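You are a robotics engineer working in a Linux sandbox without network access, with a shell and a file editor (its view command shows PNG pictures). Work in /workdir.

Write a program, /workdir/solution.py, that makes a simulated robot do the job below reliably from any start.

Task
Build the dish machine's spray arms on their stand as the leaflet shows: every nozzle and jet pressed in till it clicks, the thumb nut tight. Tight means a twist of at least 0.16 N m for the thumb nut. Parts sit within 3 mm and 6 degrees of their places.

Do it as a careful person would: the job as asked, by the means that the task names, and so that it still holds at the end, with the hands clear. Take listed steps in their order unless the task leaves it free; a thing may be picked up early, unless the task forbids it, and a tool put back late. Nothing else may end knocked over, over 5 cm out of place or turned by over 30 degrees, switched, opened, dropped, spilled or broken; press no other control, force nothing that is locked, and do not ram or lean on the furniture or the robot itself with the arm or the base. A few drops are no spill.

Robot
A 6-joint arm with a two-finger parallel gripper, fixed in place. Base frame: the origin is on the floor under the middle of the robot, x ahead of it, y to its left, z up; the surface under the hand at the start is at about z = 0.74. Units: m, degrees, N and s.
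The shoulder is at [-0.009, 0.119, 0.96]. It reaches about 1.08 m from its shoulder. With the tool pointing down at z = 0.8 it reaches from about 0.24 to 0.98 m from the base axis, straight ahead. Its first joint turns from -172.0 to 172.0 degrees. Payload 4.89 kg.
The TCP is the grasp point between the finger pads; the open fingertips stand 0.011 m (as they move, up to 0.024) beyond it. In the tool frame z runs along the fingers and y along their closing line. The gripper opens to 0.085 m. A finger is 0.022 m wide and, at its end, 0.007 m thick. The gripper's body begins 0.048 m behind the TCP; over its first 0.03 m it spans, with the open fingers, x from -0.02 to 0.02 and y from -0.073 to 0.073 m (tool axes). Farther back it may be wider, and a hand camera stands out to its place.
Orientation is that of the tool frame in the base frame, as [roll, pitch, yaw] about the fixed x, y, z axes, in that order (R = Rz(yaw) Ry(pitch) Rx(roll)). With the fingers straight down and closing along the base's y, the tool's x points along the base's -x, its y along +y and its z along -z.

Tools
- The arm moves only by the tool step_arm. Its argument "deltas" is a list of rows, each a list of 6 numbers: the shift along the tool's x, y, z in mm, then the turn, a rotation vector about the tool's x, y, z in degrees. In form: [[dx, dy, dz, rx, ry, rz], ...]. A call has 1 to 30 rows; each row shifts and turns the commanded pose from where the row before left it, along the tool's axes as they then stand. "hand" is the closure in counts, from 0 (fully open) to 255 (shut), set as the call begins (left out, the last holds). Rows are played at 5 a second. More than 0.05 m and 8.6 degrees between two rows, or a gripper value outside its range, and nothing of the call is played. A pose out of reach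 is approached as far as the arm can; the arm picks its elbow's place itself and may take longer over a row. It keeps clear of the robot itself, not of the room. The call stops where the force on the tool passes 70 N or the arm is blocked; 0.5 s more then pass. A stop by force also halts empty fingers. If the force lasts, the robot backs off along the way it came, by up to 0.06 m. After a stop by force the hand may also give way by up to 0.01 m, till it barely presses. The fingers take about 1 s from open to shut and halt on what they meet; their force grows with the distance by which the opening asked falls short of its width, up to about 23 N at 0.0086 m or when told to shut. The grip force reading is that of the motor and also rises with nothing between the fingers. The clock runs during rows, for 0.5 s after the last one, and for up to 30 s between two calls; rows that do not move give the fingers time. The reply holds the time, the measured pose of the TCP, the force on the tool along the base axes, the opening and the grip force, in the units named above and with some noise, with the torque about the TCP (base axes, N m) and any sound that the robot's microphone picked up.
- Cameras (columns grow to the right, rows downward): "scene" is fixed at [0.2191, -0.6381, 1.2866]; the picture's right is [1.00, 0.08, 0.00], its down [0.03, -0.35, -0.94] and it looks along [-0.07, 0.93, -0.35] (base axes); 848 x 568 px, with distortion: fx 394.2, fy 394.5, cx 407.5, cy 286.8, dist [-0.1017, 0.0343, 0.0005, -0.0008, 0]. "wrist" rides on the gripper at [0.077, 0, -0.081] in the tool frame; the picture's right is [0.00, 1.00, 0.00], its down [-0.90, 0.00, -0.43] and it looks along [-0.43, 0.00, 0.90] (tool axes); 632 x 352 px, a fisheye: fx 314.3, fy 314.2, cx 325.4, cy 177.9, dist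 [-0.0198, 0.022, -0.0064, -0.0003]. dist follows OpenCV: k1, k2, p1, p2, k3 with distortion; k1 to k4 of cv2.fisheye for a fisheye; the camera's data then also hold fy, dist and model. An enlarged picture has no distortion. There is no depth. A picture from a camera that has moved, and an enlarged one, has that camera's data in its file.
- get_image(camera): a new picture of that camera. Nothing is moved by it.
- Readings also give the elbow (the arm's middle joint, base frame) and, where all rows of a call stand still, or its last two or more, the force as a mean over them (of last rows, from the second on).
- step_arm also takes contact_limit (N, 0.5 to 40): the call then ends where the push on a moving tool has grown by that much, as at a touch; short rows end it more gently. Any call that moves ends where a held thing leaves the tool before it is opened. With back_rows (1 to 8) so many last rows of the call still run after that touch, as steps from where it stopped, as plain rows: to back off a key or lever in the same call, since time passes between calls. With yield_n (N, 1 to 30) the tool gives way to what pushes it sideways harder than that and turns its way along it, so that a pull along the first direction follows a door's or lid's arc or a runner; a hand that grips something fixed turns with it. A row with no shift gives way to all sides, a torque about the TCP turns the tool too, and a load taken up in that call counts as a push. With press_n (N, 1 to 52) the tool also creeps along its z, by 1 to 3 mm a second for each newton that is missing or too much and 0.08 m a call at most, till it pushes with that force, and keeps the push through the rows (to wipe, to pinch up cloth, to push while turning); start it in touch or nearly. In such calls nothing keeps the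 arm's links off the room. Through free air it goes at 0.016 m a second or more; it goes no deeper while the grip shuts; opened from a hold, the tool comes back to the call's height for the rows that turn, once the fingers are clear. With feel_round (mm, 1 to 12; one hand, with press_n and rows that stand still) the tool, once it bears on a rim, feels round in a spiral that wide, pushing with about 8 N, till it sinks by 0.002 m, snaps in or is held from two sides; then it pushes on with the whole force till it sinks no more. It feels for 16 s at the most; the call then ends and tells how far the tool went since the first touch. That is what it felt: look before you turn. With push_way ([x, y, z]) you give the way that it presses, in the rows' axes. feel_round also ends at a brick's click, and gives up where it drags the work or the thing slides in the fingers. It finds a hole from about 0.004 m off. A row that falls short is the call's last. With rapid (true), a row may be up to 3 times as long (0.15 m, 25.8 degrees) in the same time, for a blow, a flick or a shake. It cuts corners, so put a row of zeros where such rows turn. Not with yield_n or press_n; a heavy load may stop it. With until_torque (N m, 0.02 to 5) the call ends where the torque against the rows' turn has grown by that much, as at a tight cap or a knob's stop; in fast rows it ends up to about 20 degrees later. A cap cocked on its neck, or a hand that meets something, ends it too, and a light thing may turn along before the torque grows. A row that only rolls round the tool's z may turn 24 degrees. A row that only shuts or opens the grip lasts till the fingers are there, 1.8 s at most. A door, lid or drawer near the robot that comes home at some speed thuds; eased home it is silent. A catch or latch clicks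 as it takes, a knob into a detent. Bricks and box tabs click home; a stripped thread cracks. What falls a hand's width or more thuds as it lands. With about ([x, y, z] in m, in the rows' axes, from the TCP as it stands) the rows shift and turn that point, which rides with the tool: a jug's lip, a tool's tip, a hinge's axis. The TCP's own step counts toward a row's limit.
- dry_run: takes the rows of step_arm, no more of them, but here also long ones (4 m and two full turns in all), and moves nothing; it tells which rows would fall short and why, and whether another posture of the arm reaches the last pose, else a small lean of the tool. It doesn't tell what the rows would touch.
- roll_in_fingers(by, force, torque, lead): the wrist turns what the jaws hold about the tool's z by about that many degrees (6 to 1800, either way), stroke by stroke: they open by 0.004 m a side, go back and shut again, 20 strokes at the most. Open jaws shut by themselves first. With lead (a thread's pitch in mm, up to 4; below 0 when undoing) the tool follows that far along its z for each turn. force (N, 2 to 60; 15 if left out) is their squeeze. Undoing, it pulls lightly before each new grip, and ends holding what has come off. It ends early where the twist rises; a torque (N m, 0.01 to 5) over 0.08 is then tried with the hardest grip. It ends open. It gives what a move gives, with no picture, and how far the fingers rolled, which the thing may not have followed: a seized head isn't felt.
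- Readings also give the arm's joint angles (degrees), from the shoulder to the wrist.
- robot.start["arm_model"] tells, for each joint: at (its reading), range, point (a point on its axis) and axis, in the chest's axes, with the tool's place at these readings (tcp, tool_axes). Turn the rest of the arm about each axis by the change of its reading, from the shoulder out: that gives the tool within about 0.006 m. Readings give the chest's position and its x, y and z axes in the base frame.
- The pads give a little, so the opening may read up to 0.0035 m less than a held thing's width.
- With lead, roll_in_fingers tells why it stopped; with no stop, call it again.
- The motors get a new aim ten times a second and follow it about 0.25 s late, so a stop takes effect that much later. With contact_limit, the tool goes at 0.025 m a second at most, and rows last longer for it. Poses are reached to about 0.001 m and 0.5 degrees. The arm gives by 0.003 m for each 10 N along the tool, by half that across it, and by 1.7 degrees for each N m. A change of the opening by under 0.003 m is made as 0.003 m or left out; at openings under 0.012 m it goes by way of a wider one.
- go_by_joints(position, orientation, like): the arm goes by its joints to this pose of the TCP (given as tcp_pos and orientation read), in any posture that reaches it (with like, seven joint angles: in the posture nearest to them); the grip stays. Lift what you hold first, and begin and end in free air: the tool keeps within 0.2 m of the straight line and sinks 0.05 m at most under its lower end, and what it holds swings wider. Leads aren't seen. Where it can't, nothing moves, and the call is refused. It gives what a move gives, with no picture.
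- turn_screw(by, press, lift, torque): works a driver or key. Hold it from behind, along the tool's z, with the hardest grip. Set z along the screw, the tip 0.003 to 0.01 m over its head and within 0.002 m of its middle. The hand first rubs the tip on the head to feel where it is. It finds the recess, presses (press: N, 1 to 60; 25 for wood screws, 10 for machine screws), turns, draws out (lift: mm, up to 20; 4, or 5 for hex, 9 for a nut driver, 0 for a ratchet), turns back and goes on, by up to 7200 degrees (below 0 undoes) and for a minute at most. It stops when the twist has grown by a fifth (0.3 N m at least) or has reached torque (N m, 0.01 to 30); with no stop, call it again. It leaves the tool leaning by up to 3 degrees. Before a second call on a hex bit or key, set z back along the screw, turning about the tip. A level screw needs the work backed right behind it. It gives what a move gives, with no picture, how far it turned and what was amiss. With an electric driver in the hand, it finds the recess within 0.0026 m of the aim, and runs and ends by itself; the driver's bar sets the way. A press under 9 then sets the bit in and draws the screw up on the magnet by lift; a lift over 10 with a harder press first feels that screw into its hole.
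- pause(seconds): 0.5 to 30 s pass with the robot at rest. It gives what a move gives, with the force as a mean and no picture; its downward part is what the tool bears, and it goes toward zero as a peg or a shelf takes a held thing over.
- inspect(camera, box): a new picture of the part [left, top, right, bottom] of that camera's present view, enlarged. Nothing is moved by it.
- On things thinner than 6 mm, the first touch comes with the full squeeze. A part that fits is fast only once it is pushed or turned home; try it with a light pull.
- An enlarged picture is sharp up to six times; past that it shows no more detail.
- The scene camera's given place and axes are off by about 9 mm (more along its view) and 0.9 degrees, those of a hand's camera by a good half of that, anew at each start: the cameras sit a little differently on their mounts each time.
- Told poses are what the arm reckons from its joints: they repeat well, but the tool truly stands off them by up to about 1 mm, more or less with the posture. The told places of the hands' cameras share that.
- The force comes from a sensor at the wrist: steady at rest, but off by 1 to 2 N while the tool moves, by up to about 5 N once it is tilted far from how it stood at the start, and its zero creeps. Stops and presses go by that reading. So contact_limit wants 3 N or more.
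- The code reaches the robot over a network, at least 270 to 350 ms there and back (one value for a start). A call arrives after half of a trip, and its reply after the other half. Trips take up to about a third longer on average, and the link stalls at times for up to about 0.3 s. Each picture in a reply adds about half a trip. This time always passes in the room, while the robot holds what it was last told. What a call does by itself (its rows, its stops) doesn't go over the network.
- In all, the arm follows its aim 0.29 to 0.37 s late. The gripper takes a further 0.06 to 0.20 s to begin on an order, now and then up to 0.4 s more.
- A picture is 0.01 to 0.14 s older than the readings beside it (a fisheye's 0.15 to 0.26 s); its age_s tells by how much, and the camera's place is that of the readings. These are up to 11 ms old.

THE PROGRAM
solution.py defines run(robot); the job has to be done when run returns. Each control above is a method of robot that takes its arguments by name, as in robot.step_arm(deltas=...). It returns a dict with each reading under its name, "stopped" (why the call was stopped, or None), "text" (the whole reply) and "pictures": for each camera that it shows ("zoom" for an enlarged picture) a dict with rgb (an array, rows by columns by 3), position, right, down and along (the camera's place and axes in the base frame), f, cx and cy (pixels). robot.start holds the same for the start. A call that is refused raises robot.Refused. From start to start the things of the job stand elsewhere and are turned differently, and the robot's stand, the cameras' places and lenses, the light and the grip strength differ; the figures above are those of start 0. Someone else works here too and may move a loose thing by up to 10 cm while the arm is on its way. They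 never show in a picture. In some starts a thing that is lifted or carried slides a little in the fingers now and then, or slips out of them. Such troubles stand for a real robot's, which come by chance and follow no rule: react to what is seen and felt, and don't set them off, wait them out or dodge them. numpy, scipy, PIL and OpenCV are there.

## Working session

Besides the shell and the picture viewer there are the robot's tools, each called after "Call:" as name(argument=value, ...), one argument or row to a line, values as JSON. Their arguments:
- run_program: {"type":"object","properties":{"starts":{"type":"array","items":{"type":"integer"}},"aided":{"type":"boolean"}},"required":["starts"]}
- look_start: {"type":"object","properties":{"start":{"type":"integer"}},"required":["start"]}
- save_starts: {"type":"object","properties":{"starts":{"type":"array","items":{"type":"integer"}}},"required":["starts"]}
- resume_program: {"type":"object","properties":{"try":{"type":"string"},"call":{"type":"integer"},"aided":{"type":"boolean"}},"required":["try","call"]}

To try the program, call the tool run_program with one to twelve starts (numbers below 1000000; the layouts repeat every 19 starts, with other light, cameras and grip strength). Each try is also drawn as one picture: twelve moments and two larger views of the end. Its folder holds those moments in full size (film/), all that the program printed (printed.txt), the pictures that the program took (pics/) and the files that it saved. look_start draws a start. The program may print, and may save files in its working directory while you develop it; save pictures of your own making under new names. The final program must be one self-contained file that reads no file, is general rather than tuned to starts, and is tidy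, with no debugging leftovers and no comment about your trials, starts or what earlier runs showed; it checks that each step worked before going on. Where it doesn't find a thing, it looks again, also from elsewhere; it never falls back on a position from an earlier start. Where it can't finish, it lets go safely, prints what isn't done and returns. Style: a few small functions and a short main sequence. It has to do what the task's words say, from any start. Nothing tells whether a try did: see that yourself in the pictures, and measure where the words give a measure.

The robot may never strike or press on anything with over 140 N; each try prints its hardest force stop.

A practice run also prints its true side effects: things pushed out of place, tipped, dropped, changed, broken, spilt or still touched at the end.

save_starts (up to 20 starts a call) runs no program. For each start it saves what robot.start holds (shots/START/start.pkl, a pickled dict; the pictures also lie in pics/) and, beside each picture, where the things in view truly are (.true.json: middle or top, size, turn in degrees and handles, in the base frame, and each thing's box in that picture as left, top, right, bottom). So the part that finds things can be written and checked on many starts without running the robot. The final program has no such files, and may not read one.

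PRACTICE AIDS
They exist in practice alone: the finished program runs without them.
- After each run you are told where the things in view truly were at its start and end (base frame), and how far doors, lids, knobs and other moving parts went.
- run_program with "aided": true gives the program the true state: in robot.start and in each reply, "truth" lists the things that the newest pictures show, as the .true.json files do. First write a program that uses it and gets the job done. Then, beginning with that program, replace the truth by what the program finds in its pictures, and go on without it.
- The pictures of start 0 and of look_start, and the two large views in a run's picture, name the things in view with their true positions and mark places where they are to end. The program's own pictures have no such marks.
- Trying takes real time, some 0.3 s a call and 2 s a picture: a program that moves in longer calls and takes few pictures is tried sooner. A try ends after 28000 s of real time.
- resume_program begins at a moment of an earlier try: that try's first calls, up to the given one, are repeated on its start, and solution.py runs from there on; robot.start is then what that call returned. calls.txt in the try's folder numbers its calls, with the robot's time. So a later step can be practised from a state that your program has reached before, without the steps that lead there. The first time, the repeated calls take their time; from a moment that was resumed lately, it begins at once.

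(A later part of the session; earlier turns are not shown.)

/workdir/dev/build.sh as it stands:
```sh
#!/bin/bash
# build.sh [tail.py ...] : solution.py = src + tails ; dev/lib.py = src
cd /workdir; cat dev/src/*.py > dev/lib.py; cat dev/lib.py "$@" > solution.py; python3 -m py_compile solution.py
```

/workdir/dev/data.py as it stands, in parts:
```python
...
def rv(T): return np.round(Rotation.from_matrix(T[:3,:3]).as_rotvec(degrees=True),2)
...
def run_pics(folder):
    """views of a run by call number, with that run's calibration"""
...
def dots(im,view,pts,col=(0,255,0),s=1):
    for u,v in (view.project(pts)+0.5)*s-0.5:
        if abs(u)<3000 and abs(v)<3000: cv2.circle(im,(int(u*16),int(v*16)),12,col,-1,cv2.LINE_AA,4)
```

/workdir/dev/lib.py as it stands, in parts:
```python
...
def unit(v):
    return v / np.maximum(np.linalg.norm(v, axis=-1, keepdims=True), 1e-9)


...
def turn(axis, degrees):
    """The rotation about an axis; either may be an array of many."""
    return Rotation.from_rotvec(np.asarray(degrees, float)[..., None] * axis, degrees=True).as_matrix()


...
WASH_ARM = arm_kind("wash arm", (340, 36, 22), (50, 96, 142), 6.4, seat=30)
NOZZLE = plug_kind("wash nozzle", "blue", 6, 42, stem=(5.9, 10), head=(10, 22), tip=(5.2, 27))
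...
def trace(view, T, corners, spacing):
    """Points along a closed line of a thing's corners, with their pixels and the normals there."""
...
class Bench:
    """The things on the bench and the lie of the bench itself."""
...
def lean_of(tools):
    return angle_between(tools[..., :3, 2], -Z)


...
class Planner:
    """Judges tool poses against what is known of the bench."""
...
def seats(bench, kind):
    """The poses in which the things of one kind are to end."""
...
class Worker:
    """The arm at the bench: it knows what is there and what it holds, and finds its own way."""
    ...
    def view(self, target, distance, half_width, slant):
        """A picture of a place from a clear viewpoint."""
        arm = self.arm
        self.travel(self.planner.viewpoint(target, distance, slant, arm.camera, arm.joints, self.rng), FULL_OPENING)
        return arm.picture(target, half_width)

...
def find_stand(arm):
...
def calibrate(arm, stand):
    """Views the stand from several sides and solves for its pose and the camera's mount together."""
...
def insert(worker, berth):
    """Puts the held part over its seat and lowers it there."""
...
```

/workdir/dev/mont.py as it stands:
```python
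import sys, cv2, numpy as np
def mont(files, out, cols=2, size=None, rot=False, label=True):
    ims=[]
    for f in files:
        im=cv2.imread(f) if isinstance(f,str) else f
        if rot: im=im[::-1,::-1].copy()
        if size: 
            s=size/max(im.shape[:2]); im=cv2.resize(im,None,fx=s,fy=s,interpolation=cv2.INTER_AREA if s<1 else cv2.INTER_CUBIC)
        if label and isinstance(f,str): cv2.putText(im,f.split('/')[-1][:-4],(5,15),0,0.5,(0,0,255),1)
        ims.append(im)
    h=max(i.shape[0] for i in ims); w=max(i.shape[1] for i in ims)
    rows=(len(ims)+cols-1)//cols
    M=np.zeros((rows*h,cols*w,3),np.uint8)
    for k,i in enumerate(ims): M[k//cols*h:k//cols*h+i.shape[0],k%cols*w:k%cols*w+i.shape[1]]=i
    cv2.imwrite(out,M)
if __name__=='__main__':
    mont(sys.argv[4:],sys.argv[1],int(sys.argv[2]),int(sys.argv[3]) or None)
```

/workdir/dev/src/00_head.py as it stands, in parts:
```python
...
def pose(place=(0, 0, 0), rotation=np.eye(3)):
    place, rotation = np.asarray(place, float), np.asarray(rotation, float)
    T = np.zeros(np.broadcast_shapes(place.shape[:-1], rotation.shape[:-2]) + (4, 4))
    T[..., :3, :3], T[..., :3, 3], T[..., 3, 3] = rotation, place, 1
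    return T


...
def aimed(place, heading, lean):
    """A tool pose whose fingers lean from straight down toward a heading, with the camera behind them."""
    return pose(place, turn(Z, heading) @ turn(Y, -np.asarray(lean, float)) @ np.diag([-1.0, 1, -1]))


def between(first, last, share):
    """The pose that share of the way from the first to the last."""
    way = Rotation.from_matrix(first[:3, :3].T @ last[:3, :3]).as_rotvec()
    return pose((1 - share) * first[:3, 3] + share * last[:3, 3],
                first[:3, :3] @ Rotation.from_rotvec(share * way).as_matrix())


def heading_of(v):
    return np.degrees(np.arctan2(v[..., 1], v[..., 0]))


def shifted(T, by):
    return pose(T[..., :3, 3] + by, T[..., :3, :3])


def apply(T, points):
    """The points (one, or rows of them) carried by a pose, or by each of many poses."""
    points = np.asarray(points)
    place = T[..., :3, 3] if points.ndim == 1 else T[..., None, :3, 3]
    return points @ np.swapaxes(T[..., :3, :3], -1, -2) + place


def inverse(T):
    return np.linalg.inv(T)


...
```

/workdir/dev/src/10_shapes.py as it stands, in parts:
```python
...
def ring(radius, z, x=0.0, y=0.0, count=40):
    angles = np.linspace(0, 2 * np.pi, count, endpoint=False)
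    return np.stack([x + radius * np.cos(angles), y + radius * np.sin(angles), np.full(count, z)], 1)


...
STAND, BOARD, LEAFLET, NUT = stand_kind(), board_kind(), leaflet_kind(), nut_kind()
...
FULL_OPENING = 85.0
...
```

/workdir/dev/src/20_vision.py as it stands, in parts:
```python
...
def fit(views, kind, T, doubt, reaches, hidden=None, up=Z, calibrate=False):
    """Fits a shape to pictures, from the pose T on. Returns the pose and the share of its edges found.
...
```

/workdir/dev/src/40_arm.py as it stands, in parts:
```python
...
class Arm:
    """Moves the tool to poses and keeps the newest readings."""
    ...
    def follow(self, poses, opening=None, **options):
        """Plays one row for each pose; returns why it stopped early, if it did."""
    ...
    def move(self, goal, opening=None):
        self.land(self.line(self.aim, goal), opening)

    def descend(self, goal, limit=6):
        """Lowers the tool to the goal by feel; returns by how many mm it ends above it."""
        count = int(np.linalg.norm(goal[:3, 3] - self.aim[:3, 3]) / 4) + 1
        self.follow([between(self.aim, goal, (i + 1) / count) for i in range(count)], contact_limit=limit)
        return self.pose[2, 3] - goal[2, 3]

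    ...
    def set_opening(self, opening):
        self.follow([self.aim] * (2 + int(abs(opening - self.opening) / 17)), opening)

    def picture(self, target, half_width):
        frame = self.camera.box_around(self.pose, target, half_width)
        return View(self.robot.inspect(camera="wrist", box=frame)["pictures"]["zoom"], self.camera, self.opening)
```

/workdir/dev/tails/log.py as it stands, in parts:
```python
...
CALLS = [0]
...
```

View /workdir/v/e4.png

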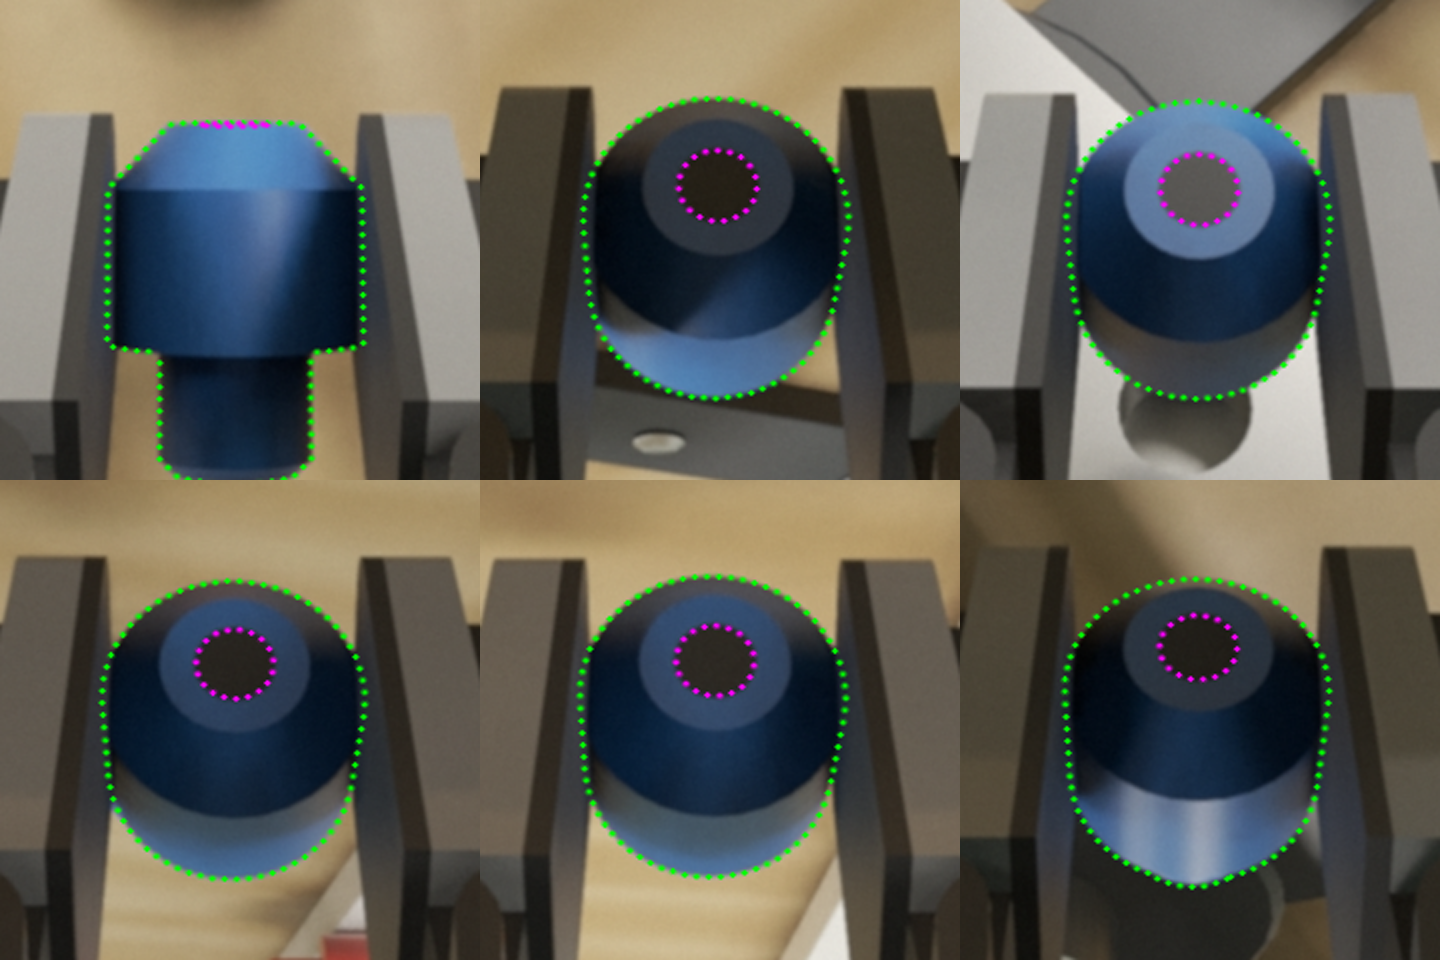

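```bash
cd /workdir && cat > dev/tails/calib.py <<'EOF'


def run(robot):
    w = Worker(robot)
    arm = w.arm
    stand = find_stand(arm)
    calibrate(arm, stand)
    w.bench = Bench(stand)
    w.planner = Planner(arm.kinematics, w.bench)
    pickle.dump((arm.camera.error, arm.camera.gain, None, None, [("stand", stand.pose)]), open("bench.pkl", "wb"))
    tip = apply(stand.pose, Z * 126)
    h0 = heading_of(tip)
    for h in range(-150, 151, 60):
        arm.move(aimed(tip + 45 * Z, h0 + h, 0), FULL_OPENING)
        arm.move(aimed(tip + 18 * Z, h0 + h, 0), FULL_OPENING)
        arm.picture(tip, 25)
        arm.picture(stand.pose[:3, 3], 170)
    arm.move(aimed(tip + 150 * Z, h0, 0), FULL_OPENING)
    for o in (85, 40, 20, 0):
        arm.set_opening(o)
        arm.picture(apply(arm.pose, 5 * Z), 70)
        print(CALLS[0], arm.opening)
    for h in (-135, -45, 45, 135):
        eye = tip - 350 * aimed(tip, h0 + h, 5)[:3, 2]
        arm.move(aimed(eye, h0 + h, -5) @ pose(-arm.camera.on_tool[:3, 3]), FULL_OPENING)
        arm.picture(stand.pose[:3, 3], 200)
    arm.picture(stand.pose[:3, 3], 200)
    for p in ((159, 0, 30), (-159, 0, 30), (0, 117, 90), (0, -117, 90)):
        t = apply(stand.pose, np.array(p, float))
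        for slant in (5, 45):
            try:
                w.view(t, 190, 80, slant)
            except Trouble as e:
                print(e)
EOF
dev/build.sh dev/tails/log.py dev/tails/calib.py
```

```text
(no output)
```

Call:
run_program(
  starts=[0,5,11],
)

```text
start 0: the program ran to its end; ended at 135 s after 75 calls; force stops 0; side effects: none; picture: runs/017_start0/film.png
truly, at the start (base frame, m): wash arm middle [0.582, 0.525, 0.751], turned -16.0 degrees; rinse arm middle [0.269, 0.591, 0.748], turned -135.0 degrees; thrust bearing middle [0.547, 0.293, 0.748], turned 2.0 degrees; spacer sleeve middle [0.813, 0.435, 0.757], turned 3.0 degrees; top washer middle [0.587, 0.135, 0.744], turned -27.0 degrees; wash nozzle middle [0.742, 0.285, 0.75], turned 115.0 degrees; wash nozzle middle [0.788, -0.046, 0.75], turned 56.0 degrees; wash nozzle middle [0.83, 0.009, 0.75], turned 51.0 degrees; wash nozzle middle [0.903, 0.276, 0.75], turned -95.0 degrees; wash nozzle middle [0.64, 0.152, 0.75], turned -23.0 degrees; wash nozzle middle [0.756, 0.245, 0.75], turned -70.0 degrees; rinse jet middle [0.723, 0.03, 0.756], turned 62.0 degrees; rinse jet middle [0.704, 0.355, 0.748], turned -150.0 degrees; rinse jet middle [0.849, 0.082, 0.756], turned 56.0 degrees; rinse jet middle [0.812, 0.133, 0.756], turned -140.0 degrees; thumb nut middle [0.919, 0.017, 0.749], turned -94.0 degrees
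truly, at the end (base frame, m): wash arm middle [0.582, 0.525, 0.751], turned -16.0 degrees; rinse arm middle [0.269, 0.591, 0.748], turned -135.0 degrees; thrust bearing middle [0.547, 0.293, 0.748], turned 2.0 degrees; spacer sleeve middle [0.813, 0.435, 0.757], turned 3.0 degrees; top washer middle [0.587, 0.135, 0.744], turned -27.0 degrees; wash nozzle middle [0.742, 0.285, 0.75], turned 115.0 degrees; wash nozzle middle [0.788, -0.046, 0.75], turned 56.0 degrees; wash nozzle middle [0.83, 0.009, 0.75], turned 51.0 degrees; wash nozzle middle [0.903, 0.276, 0.75], turned -95.0 degrees; wash nozzle middle [0.64, 0.152, 0.75], turned -23.0 degrees; wash nozzle middle [0.756, 0.245, 0.75], turned -70.0 degrees; rinse jet middle [0.723, 0.03, 0.756], turned 62.0 degrees; rinse jet middle [0.704, 0.355, 0.748], turned -150.0 degrees; rinse jet middle [0.849, 0.082, 0.756], turned 56.0 degrees; rinse jet middle [0.812, 0.133, 0.756], turned -140.0 degrees; thumb nut middle [0.919, 0.017, 0.749], turned -94.0 degrees
44 84.8
46 39.9
48 20.1
50 0.0

start 5: the program ran to its end; ended at 144 s after 75 calls; force stops 0; side effects: none; picture: runs/017_start5/film.png
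truly, at the start (base frame, m): wash arm middle [0.482, 0.457, 0.751], turned 46.0 degrees; rinse arm middle [0.307, 0.493, 0.748], turned -101.0 degrees; thrust bearing middle [0.87, -0.108, 0.745], turned 145.0 degrees; spacer sleeve middle [0.768, 0.3, 0.757], turned 154.0 degrees; top washer middle [1.017, 0.026, 0.744], turned -27.0 degrees; wash nozzle middle [0.607, 0.23, 0.758], turned 150.0 degrees; wash nozzle middle [0.68, 0.151, 0.75], turned 134.0 degrees; wash nozzle middle [0.704, 0.221, 0.75], turned 153.0 degrees; wash nozzle middle [0.624, 0.289, 0.758], turned -44.0 degrees; wash nozzle middle [0.786, 0.146, 0.75], turned 142.0 degrees; wash nozzle middle [0.718, -0.068, 0.75], turned -146.0 degrees; rinse jet middle [0.692, 0.098, 0.748], turned 67.0 degrees; rinse jet middle [0.714, 0.065, 0.748], turned 135.0 degrees; rinse jet middle [0.783, -0.08, 0.756], turned -45.0 degrees; rinse jet middle [0.75, -0.11, 0.748], turned -103.0 degrees; thumb nut middle [0.848, 0.237, 0.749], turned 134.0 degrees
truly, at the end (base frame, m): wash arm middle [0.482, 0.457, 0.751], turned 46.0 degrees; rinse arm middle [0.307, 0.493, 0.748], turned -101.0 degrees; thrust bearing middle [0.87, -0.108, 0.745], turned 145.0 degrees; spacer sleeve middle [0.768, 0.3, 0.757], turned 154.0 degrees; top washer middle [1.017, 0.026, 0.744], turned -27.0 degrees; wash nozzle middle [0.607, 0.23, 0.758], turned 150.0 degrees; wash nozzle middle [0.68, 0.151, 0.75], turned 134.0 degrees; wash nozzle middle [0.704, 0.221, 0.75], turned 153.0 degrees; wash nozzle middle [0.624, 0.289, 0.758], turned -44.0 degrees; wash nozzle middle [0.786, 0.146, 0.75], turned 142.0 degrees; wash nozzle middle [0.718, -0.068, 0.75], turned -146.0 degrees; rinse jet middle [0.692, 0.098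, 0.748], turned 67.0 degrees; rinse jet middle [0.714, 0.065, 0.748], turned 135.0 degrees; rinse jet middle [0.783, -0.08, 0.756], turned -45.0 degrees; rinse jet middle [0.75, -0.11, 0.748], turned -103.0 degrees; thumb nut middle [0.848, 0.237, 0.749], turned 134.0 degrees
44 85.0
46 39.699999999999996
48 19.5
50 0.0

start 11: the program ran to its end; ended at 137 s after 75 calls; force stops 0; side effects: none; picture: runs/017_start11/film.png
truly, at the start (base frame, m): wash arm middle [0.43, 0.357, 0.751], turned -109.0 degrees; rinse arm middle [0.269, 0.581, 0.748], turned -22.0 degrees; thrust bearing middle [0.786, -0.144, 0.749], turned 151.0 degrees; spacer sleeve middle [0.785, 0.238, 0.757], turned -33.0 degrees; top washer middle [0.536, 0.222, 0.75], turned 67.0 degrees; wash nozzle middle [0.633, 0.079, 0.75], turned 28.0 degrees; wash nozzle middle [0.902, -0.047, 0.75], turned 1.0 degrees; wash nozzle middle [0.583, 0.279, 0.75], turned -153.0 degrees; wash nozzle middle [0.766, 0.128, 0.75], turned -25.0 degrees; wash nozzle middle [0.96, 0.007, 0.75], turned -170.0 degrees; wash nozzle middle [0.651, -0.103, 0.75], turned -19.0 degrees; rinse jet middle [0.937, 0.056, 0.756], turned -40.0 degrees; rinse jet middle [0.582, 0.042, 0.748], turned 123.0 degrees; rinse jet middle [0.722, -0.002, 0.756], turned -179.0 degrees; rinse jet middle [0.745, 0.215, 0.748], turned -20.0 degrees; thumb nut middle [0.708, -0.169, 0.749], turned -127.0 degrees
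truly, at the end (base frame, m): wash arm middle [0.43, 0.357, 0.751], turned -109.0 degrees; rinse arm middle [0.269, 0.581, 0.748], turned -22.0 degrees; thrust bearing middle [0.786, -0.144, 0.749], turned 151.0 degrees; spacer sleeve middle [0.785, 0.238, 0.757], turned -33.0 degrees; top washer middle [0.536, 0.222, 0.75], turned 67.0 degrees; wash nozzle middle [0.633, 0.079, 0.75], turned 28.0 degrees; wash nozzle middle [0.902, -0.047, 0.75], turned 1.0 degrees; wash nozzle middle [0.583, 0.279, 0.75], turned -153.0 degrees; wash nozzle middle [0.766, 0.128, 0.75], turned -25.0 degrees; wash nozzle middle [0.96, 0.007, 0.75], turned -170.0 degrees; wash nozzle middle [0.651, -0.103, 0.75], turned -19.0 degrees; rinse jet middle [0.937, 0.056, 0.756], turned -40.0 degrees; rinse jet middle [0.582, 0.042, 0.748], turned 123.0 degrees; rinse jet middle [0.722, -0.002, 0.756], turned -179.0 degrees; rinse jet middle [0.745, 0.215, 0.748], turned -20.0 degrees; thumb nut middle [0.708, -0.169, 0.749], turned -127.0 degrees
44 84.8
46 40.4
48 20.400000000000002
50 0.0
```

```bash
cd /workdir && cat > dev/t_cal.py <<'EOF'
import sys; sys.path.insert(0,'/workdir/dev')
from data import *
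np.set_printoptions(precision=2,suppress=True,linewidth=200)
for n in (0,5,11):
    V,th=run_pics(f'runs/017_start{n}')
    keys=list(V); S=th[0].pose; cam=V[keys[0]].camera
    print(n,keys,S[:3,3],cam.error[:3,3],rv(cam.error))
    ims=[]
    for k in keys[1:]:
        v=V[k]; d=np.linalg.norm(v.pose[:3,3]-S[:3,3])
        if v.f>1300 and 18<k<43 or 43<=k<=50:
            im=v.rgb[...,::-1].copy()
            if k<43:
                for r,z in ((4,126),(5,125),(8,107)): dots(im,v,apply(S,ring(r,z)))
            ims.append(im); continue
        T,sup=fit([v],STAND,S,(5,5,1,1),(3,2,1.5,1,1),[v.hand])
        if n!=11: print('  ',k,'d%.0f f%.0f sup %.2f'%(d,v.f,sup),'dpos',(T-S)[:3,3],'drot',rv(T@inverse(S)), 'lean %.0f'%lean_of(v.tool))
    if n==0: mont(ims,'v/e5.png',5,330)
EOF
python3 dev/t_cal.py
```

```text
0 [1, 3, 5, 7, 9, 11, 13, 20, 21, 24, 25, 28, 29, 32, 33, 36, 37, 40, 41, 44, 46, 48, 50, 52, 54, 56, 58, 59, 61, 63, 65, 67, 69, 71, 73, 75] [580.01 368.42 739.97] [ -1.63   7.21 -12.55] [-0.55  0.23 -0.13]
   3 d370 f543 sup 0.62 dpos [0.01 0.03 0.42] drot [ 0.05 -0.38  0.05] lean 0
   5 d345 f464 sup 0.65 dpos [-0.    0.    0.02] drot [-0.06 -0.21 -0.01] lean 15
   7 d396 f544 sup 0.75 dpos [0.15 0.02 0.31] drot [0.3  0.26 0.21] lean 25
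   9 d375 f526 sup 0.76 dpos [ 0.12  0.36 -0.13] drot [ 0.5  -0.66  0.05] lean 10
   11 d375 f543 sup 0.64 dpos [ 0.04 -0.06  0.25] drot [0.21 0.12 0.06] lean 10
   13 d333 f478 sup 0.73 dpos [-0.16 -0.06 -0.28] drot [ 0.22 -0.16  0.01] lean 20
   21 d252 f437 sup 0.61 dpos [-0.18 -0.06  1.58] drot [-0.04  0.72 -0.08] lean 0
   25 d252 f437 sup 0.64 dpos [-0.02 -0.32  0.9 ] drot [-0.12 -0.57  0.12] lean 0
   29 d252 f437 sup 0.61 dpos [ 0.33 -0.36  0.37] drot [ 0.42 -0.64  0.01] lean 0
   33 d252 f437 sup 0.77 dpos [ 0.19 -0.13  0.86] drot [-0.07 -0.34 -0.02] lean 0
   37 d253 f438 sup 0.70 dpos [ 0.11 -0.13  1.  ] drot [0.57 0.39 0.05] lean 0
   41 d252 f437 sup 0.57 dpos [0.16 0.1  1.44] drot [ 0.15  0.26 -0.06] lean 0
   52 d491 f722 sup 0.68 dpos [ 0.33  0.27 -0.25] drot [ 0.24 -0.33  0.05] lean 5
   54 d490 f718 sup 0.68 dpos [-0.42  0.51 -0.24] drot [ 0.31 -0.04  0.04] lean 5
   56 d490 f719 sup 0.70 dpos [-0.34 -0.01 -0.02] drot [0.3  0.26 0.06] lean 5
   58 d490 f718 sup 0.69 dpos [ 0.16  0.01 -0.25] drot [ 0.27 -0.15  0.03] lean 5
   59 d490 f718 sup 0.69 dpos [ 0.16  0.11 -0.31] drot [ 0.29 -0.17  0.03] lean 5
   61 d278 f730 sup 0.74 dpos [ 1.97  0.16 10.75] drot [ 0.59 -0.65  0.05] lean 10
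   63 d180 f746 sup 0.91 dpos [ 3.31 -1.26  7.5 ] drot [ 0.42 -0.21  0.05] lean 20
   65 d297 f697 sup 0.60 dpos [0.5  1.02 8.19] drot [ 1.45 -0.65 -0.01] lean 5
   67 d345 f746 sup 0.56 dpos [ 1.81 -2.46  2.65] drot [-0.74 -0.69  0.22] lean 20
   69 d317 f730 sup 0.80 dpos [-0.05  0.62 -0.49] drot [0.58 0.24 0.2 ] lean 10
   71 d313 f749 sup 0.70 dpos [-0.41 -0.45  1.4 ] drot [-0.05 -0.13  0.03] lean 20
   73 d314 f697 sup 0.62 dpos [-0.35 -0.49 -1.08] drot [ 0.25  0.49 -0.12] lean 10
   75 d290 f753 sup 0.59 dpos [-0.47  2.08 -3.04] drot [-0.23 -0.86  0.12] lean 20
5 [1, 3, 5, 7, 9, 11, 13, 20, 21, 24, 25, 28, 29, 32, 33, 36, 37, 40, 41, 44, 46, 48, 50, 52, 54, 56, 58, 59, 61, 63, 65, 67, 69, 71, 73, 75] [614.51 262.08 739.76] [2.58 5.71 0.24] [ 0.66 -0.34  0.39]
   3 d359 f539 sup 0.65 dpos [-0.14  0.06  0.61] drot [ 0.42  0.02 -0.07] lean 0
   5 d332 f465 sup 0.68 dpos [ 0.07 -0.17  0.14] drot [-0.23  0.05  0.01] lean 15
   7 d380 f545 sup 0.75 dpos [ 0.09  0.13 -0.14] drot [0.14 0.34 0.08] lean 25
   9 d362 f526 sup 0.77 dpos [ 0.18  0.32 -0.45] drot [ 0.42 -0.37  0.01] lean 10
   11 d357 f541 sup 0.64 dpos [ 0.01 -0.07  0.28] drot [0.22 0.12 0.05] lean 10
   13 d320 f478 sup 0.77 dpos [-0.05  0.03 -0.12] drot [ 0.28 -0.31  0.02] lean 20
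   21 d240 f438 sup 0.66 dpos [0.05 0.28 1.18] drot [-0.11 -0.05  0.06] lean 0
   25 d240 f440 sup 0.63 dpos [0.17 0.05 0.83] drot [-0.24 -0.21  0.11] lean 0
   29 d239 f435 sup 0.64 dpos [0.31 0.22 0.81] drot [ 0.04 -0.39 -0.02] lean 0
   33 d240 f438 sup 0.79 dpos [0.63 0.06 0.86] drot [ 0.36 -0.05  0.06] lean 0
   37 d240 f438 sup 0.70 dpos [0.38 0.35 1.22] drot [0.52 0.43 0.04] lean 0
   41 d241 f438 sup 0.62 dpos [0.22 0.33 1.24] drot [ 0.33  0.11 -0.1 ] lean 0
   52 d477 f719 sup 0.72 dpos [-0.2   0.37 -0.3 ] drot [ 0.19 -0.24  0.05] lean 5
   54 d477 f718 sup 0.73 dpos [-0.79  0.58 -0.2 ] drot [ 0.24 -0.03  0.06] lean 5
   56 d478 f719 sup 0.72 dpos [-0.81 -0.18  0.03] drot [0.13 0.23 0.04] lean 5
   58 d478 f719 sup 0.73 dpos [-0.15 -0.46 -0.05] drot [0.08 0.01 0.01] lean 5
   59 d478 f719 sup 0.74 dpos [-0.13 -0.41 -0.03] drot [ 0.08 -0.01  0.01] lean 5
   61 d268 f734 sup 0.73 dpos [1.97 0.48 9.61] drot [ 0.58 -0.75 -0.01] lean 10
   63 d172 f750 sup 0.96 dpos [-0.11  0.9   1.32] drot [-0.28 -0.34 -0.01] lean 20
   65 d285 f694 sup 0.52 dpos [-0.09  0.61  0.76] drot [ 0.99 -1.    0.  ] lean 5
   67 d334 f746 sup 0.60 dpos [ 2.44 -1.92  2.83] drot [-0.84 -0.72 -0.06] lean 20
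   69 d307 f734 sup 0.79 dpos [ 0.27  0.86 -0.74] drot [0.41 0.37 0.2 ] lean 10
   71 d311 f746 sup 0.69 dpos [0.03 0.37 1.23] drot [-0.16 -0.03 -0.05] lean 20
   73 d302 f694 sup 0.65 dpos [-0.24 -0.45 -1.03] drot [-0.1  0.8 -0.2] lean 10
   75 d270 f750 sup 0.62 dpos [ 0.41  2.69 -1.59] drot [-0.02 -0.65 -0.13] lean 20
11 [1, 3, 5, 7, 9, 11, 13, 20, 21, 24, 25, 28, 29, 32, 33, 36, 37, 40, 41, 44, 46, 48, 50, 52, 54, 56, 58, 59, 61, 63, 65, 67, 69, 71, 73, 75] [579.32 226.23 739.47] [-4.44  0.09  5.73] [0.6  0.16 0.22]
```

View /workdir/v/e5.png

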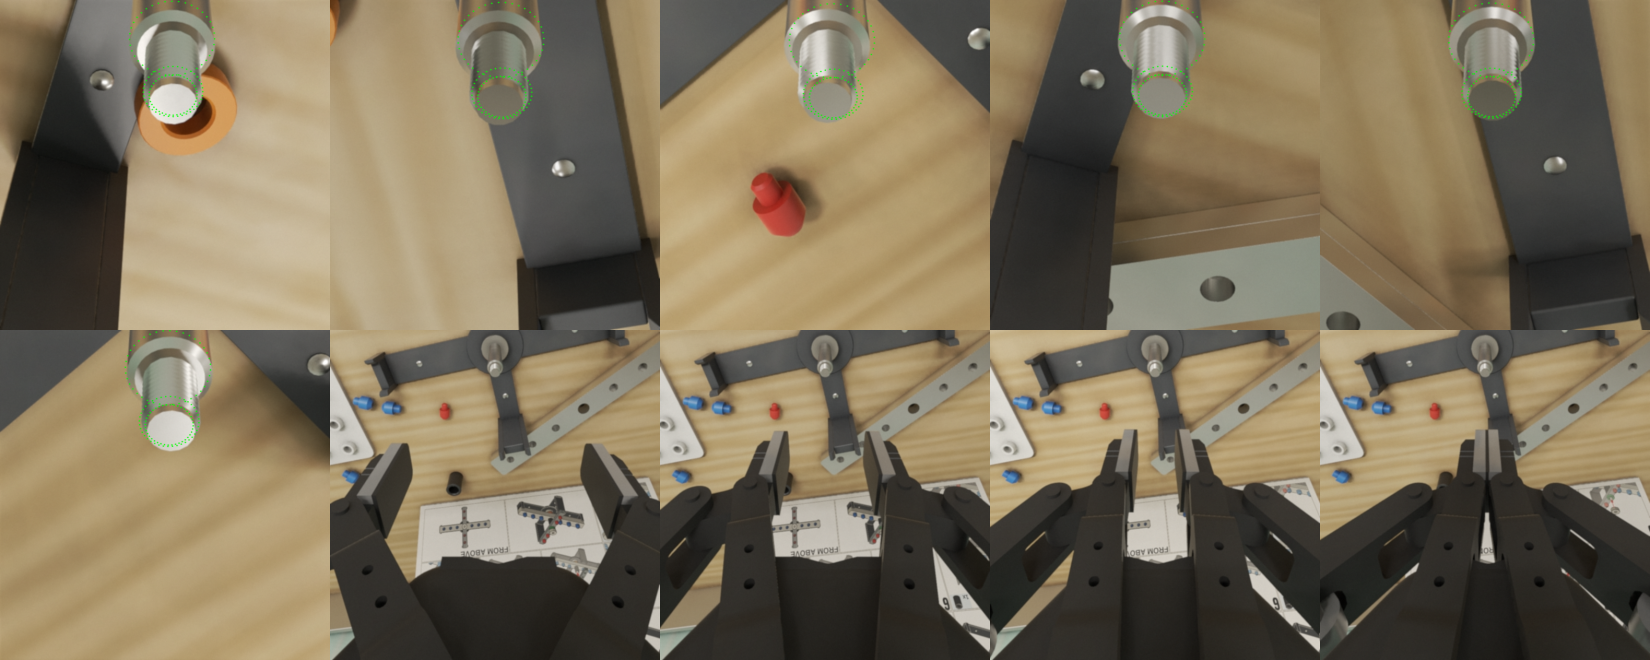

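```bash
cd /workdir && cat > dev/tails/bare.py <<'EOF'


def bare_arm(robot):
    arm = Arm.__new__(Arm)
    arm.robot, arm.reading, arm.heard = robot, robot.start, []
    arm.aim = arm.pose
    return arm
EOF
cat > dev/tails/probe.py <<'EOF'


def run(robot):
    arm = bare_arm(robot)
    base = arm.pose
    print(base[:3, 3], base[:3, 2] * 10, list(robot.start))
    rows = []
    for dy in np.arange(-2, 3.1, 0.8):
        line = ""
        for dx in np.arange(-2, 2.1, 1.0):
            top = shifted(base, [dx, dy, 0])
            arm.follow([shifted(arm.aim, 6 * Z), shifted(top, 3 * Z), top, top])
            arm.aim = between(top, arm.pose, 0.5)
            arm.descend(shifted(top, -12 * Z), 3.5)
            d = arm.pose[:3, 3] - base[:3, 3]
            line += f" ({d[0]:4.1f},{d[1]:4.1f}):{d[2]:5.1f}"
        print(line, arm.opening)
EOF
dev/build.sh dev/tails/log.py dev/tails/bare.py dev/tails/probe.py
```

```text
(no output)
```

Call:
resume_program(
  try="016_start0",
  call=112,
)

```text
start 0: the program ran to its end; ended at 432 s after 70 calls; force stops 0; side effects: wa nozzle0 is still touched; picture: runs/018_start0/film.png
truly, at the start (base frame, m): wash arm middle [0.582, 0.525, 0.751], turned -16.0 degrees; rinse arm middle [0.269, 0.591, 0.748], turned -135.0 degrees; thrust bearing middle [0.547, 0.293, 0.748], turned 2.0 degrees; spacer sleeve middle [0.813, 0.435, 0.757], turned 3.0 degrees; top washer middle [0.587, 0.135, 0.744], turned -27.0 degrees; wash nozzle middle [0.742, 0.285, 0.75], turned 115.0 degrees; wash nozzle middle [0.788, -0.046, 0.75], turned 56.0 degrees; wash nozzle middle [0.83, 0.009, 0.75], turned 51.0 degrees; wash nozzle middle [0.903, 0.276, 0.75], turned -95.0 degrees; wash nozzle middle [0.64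, 0.152, 0.75], turned -23.0 degrees; wash nozzle middle [0.756, 0.245, 0.75], turned -70.0 degrees; rinse jet middle [0.723, 0.03, 0.756], turned 62.0 degrees; rinse jet middle [0.704, 0.355, 0.748], turned -150.0 degrees; rinse jet middle [0.849, 0.082, 0.756], turned 56.0 degrees; rinse jet middle [0.812, 0.133, 0.756], turned -140.0 degrees; thumb nut middle [0.919, 0.017, 0.749], turned -94.0 degrees
truly, at the end (base frame, m): wash arm middle [0.581, 0.368, 0.781], turned -45.0 degrees; rinse arm middle [0.269, 0.591, 0.748], turned -135.0 degrees; thrust bearing middle [0.58, 0.368, 0.765], turned 57.0 degrees; spacer sleeve middle [0.813, 0.435, 0.757], turned 3.0 degrees; top washer middle [0.585, 0.13, 0.744], turned -32.0 degrees; wash nozzle middle [0.546, 0.403, 0.805], turned 46.0 degrees; wash nozzle middle [0.788, -0.046, 0.75], turned 56.0 degrees; wash nozzle middle [0.83, 0.009, 0.75], turned 51.0 degrees; wash nozzle middle [0.903, 0.276, 0.75], turned -95.0 degrees; wash nozzle middle [0.658, 0.195, 0.75], turned -113.0 degrees; wash nozzle middle [0.756, 0.245, 0.75], turned -70.0 degrees; rinse jet middle [0.723, 0.03, 0.756], turned 62.0 degrees; rinse jet middle [0.704, 0.355, 0.748], turned -150.0 degrees; rinse jet middle [0.849, 0.082, 0.756], turned 56.0 degrees; rinse jet middle [0.812, 0.133, 0.756], turned -140.0 degrees; thumb nut middle [0.919, 0.017, 0.749], turned -94.0 degrees
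[544.5 418.8 829.1] [-0.  -8.5 -5.3] ['stopped', 'text', 'clock', 'tcp_pos', 'orientation', 'wrist_force', 'torque', 'gripper_width', 'gripper_force', 'joint angles', 'elbow', "joints allow a turn about the tool's z of", 'chest position', 'chest axes', 'pictures', 'arm_model']
 (-2.5,-2.7): -3.9 (-0.4,-1.3): -3.9 (-0.3,-2.3): -4.0 ( 1.1,-2.1): -4.0 ( 1.8,-1.7): -3.9 19.099999999999998
 (-1.6,-0.9): -3.8 (-1.5,-1.9): -3.9 ( 0.6,-0.8): -3.9 ( 0.6,-1.7): -3.9 ( 2.3,-1.1): -4.1 19.099999999999998
 (-1.9,-0.5): -4.2 (-0.7, 0.1): -4.2 (-0.8,-0.4): -4.3 ( 1.4,-0.2): -4.1 ( 2.3,-0.5): -4.1 19.099999999999998
 (-2.0, 0.2): -4.2 (-1.0, 0.4): -4.0 ( 0.0, 0.5): -7.6 ( 0.5, 0.6): -5.8 ( 2.6, 0.4): -4.2 19.099999999999998
 (-2.4, 0.5): -4.0 (-0.3, 1.3): -4.7 (-0.5, 1.4): -7.3 ( 2.2, 0.4): -4.3 ( 1.1, 1.5): -6.4 19.099999999999998
 (-2.1, 2.1): -4.4 (-0.7, 2.2): -4.7 ( 0.5, 2.1): -6.4 ( 0.1, 1.6): -7.9 ( 2.5, 2.4): -4.5 19.099999999999998
 (-1.5, 2.6): -4.6 (-1.5, 2.6): -4.9 ( 0.3, 2.6): -4.8 ( 0.8, 3.3): -7.3 ( 1.6, 2.8): -5.2 19.5
```

```bash
cd /workdir && cat > /tmp/t2.py <<'EOF'
import sys; sys.path.insert(0,'/workdir/dev')
from data import *
import lib
np.set_printoptions(precision=2,suppress=True,linewidth=200)
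V,th=run_pics('runs/016_start0'); b=Bench(th[0]); A=seats(b,WASH_ARM)[0]
orig=lib.match_edges
def nopads(view,kind,T,reach,hidden):
    m=orig(view,kind,T,reach,hidden)
    y=apply(inverse(view.tool)@T,m[0])[:,1]
    k=np.abs(y)<0.42*kind.width
    return tuple(c[k] for c in m)
for c,sl in ((109,60),(111,60),(145,60),(147,60),(168,60),(170,60),(229,67),(42,120),(132,127)):
    v=V[c]; v.opening=20
    H=pose([-5.5 if sl<90 else -2,0,22.5 if sl<90 else 20],turn(Y,180-sl))@pose(-NOZZLE.middle)
    out=f'{c}'
    for name in ('base','nopads','marks'):
        lib.match_edges=orig if name=='base' else nopads
        keep=NOZZLE.marks
        if name=='marks': NOZZLE.marks=keep+[ring(5.2,27)]
        T,q=fit([v],NOZZLE,v.tool@H,(2,1,1,4),(4,3,2,1.2,0.8),up=v.tool[:3,1])
        NOZZLE.marks=keep
        h=inverse(v.tool)@T
        out+=f' | {name} q{q:.2f} mid {apply(h,NOZZLE.middle)} sl {np.degrees(np.arctan2(h[0,2],-h[2,2])):.1f} foot {h[:3,3]}'
    print(out)
lib.match_edges=orig
v=V[111]
print('tool',v.tool[:3,3],'cam',v.pose[:3,3])
hid=v.hand
for d in ((1.5,.1,.02,.02),(1.5,3,.02,.02),(1.5,3,.02,1)):
    T,q=fit([v],WASH_ARM,A,d,(2.5,1.5,1,1),[hid]); print(d,q,apply(T,[-50,0,22])-apply(A,[-50,0,22]),rv(T@inverse(A)))
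for c in (100,118,154):
    v=V[c]; T,q=fit([v],WASH_ARM,A,(1.5,.1,.02,1),(2.5,1.5,1,1),[v.hand]); print(c,q,apply(T,[-50,0,22])-apply(A,[-50,0,22]),rv(T@inverse(A)),'sight',unit(A[:3,3]-v.pose[:3,3]))
v=V[111]; im=cv2.resize(v.rgb[...,::-1],None,fx=2,fy=2,interpolation=cv2.INTER_CUBIC)
T,q=fit([v],WASH_ARM,A,(1.5,.1,.02,.02),(2.5,1.5,1,1),[hid])
for m in WASH_ARM.marks: dots(im,v,apply(T,trace(v,T,m,4)[0]),(255,0,255),2)
cv2.imwrite('v/e6.png',im[:900,:1100])
EOF
python3 /tmp/t2.py
```

```text
109 | base q0.78 mid [-5.19 -0.45 22.47] sl 58.7 foot [-18.85  -0.69  30.79] | nopads q1.00 mid [-5.13 -0.46 22.39] sl 58.7 foot [-18.79  -0.71  30.7 ] | marks q1.00 mid [-4.11 -0.47 20.88] sl 57.9 foot [-17.67  -0.67  29.38]
111 | base q0.67 mid [-5.13 -0.4  23.  ] sl 57.9 foot [-18.69  -0.44  31.5 ] | nopads q0.87 mid [-5.08 -0.41 22.93] sl 57.9 foot [-18.63  -0.45  31.44] | marks q0.84 mid [-3.99 -0.43 21.28] sl 57.1 foot [-17.42  -0.46  29.97]
145 | base q0.80 mid [-6.29 -0.34 22.28] sl 60.6 foot [-20.23  -0.48  30.12] | nopads q1.00 mid [-6.24 -0.33 22.22] sl 60.6 foot [-20.18  -0.46  30.08] | marks q1.00 mid [-5.06 -0.36 20.5 ] sl 59.8 foot [-18.89  -0.44  28.54]
147 | base q0.78 mid [-6.06 -0.38 21.92] sl 60.4 foot [-19.97  -0.55  29.82] | nopads q1.00 mid [-5.99 -0.39 21.81] sl 60.4 foot [-19.9   -0.59  29.72] | marks q0.99 mid [-4.98 -0.4  20.33] sl 59.6 foot [-18.77  -0.56  28.43]
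168 | base q0.79 mid [-5.81 -0.41 22.65] sl 60.0 foot [-19.66  -0.71  30.66] | nopads q1.00 mid [-5.76 -0.42 22.58] sl 59.9 foot [-19.6   -0.73  30.59] | marks q1.00 mid [-4.59 -0.44 20.86] sl 59.1 foot [-18.32  -0.68  29.07]
170 | base q0.73 mid [-5.43 -0.43 22.17] sl 59.5 foot [-19.21  -0.72  30.3 ] | nopads q0.92 mid [-5.33 -0.44 22.01] sl 59.5 foot [-19.11  -0.75  30.14] | marks q0.91 mid [-4.3  -0.45 20.49] sl 58.7 foot [-17.97  -0.71  28.81]
229 | base q0.64 mid [-6.04 -0.34 20.5 ] sl 67.5 foot [-20.82  -0.49  26.62] | nopads q0.83 mid [-6.41 -0.31 20.96] sl 67.9 foot [-21.23  -0.43  26.98] | marks q0.91 mid [-5.19 -0.35 19.23] sl 66.8 foot [-19.89  -0.46  25.52]
42 | base q0.70 mid [-2.89 -0.36 19.78] sl 121.7 foot [-16.5   -0.34  11.38] | nopads q1.00 mid [-2.78 -0.36 19.66] sl 121.5 foot [-16.43  -0.34  11.3 ] | marks q1.00 mid [-2.78 -0.36 19.66] sl 121.5 foot [-16.43  -0.34  11.3 ]
132 | base q0.70 mid [-1.23 -0.33 18.59] sl 126.0 foot [-14.17  -0.3    9.18] | nopads q1.00 mid [-1.14 -0.32 18.48] sl 125.9 foot [-14.1   -0.31   9.1 ] | marks q1.00 mid [-1.14 -0.32 18.48] sl 125.9 foot [-14.1   -0.31   9.1 ]
tool [544.12 418.62 843.08] cam [547.76 461.16 958.22]
(1.5, 0.1, 0.02, 0.02) 0.5708916345112659 [ 0.17 -1.84  0.05] [-0. -0. -0.]
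(1.5, 3, 0.02, 0.02) 0.5825579251880291 [ 0.08 -1.58  0.55] [-0.  0. -0.]
(1.5, 3, 0.02, 1) 0.5704725183474604 [ 0.05 -1.62  0.55] [ 0.    0.   -0.06]
100 0.5948100385832704 [-0.83  0.66 -0.01] [-0.   -0.    0.01] sight [-0.32  0.5  -0.81]
118 0.7401897935298936 [0.45 1.52 0.01] [-0.   -0.   -0.12] sight [ 0.09  0.42 -0.9 ]
154 0.7994804827413706 [-1.04 -1.86 -0.01] [0.   0.   0.03] sight [-0.17 -0.42 -0.89]
```

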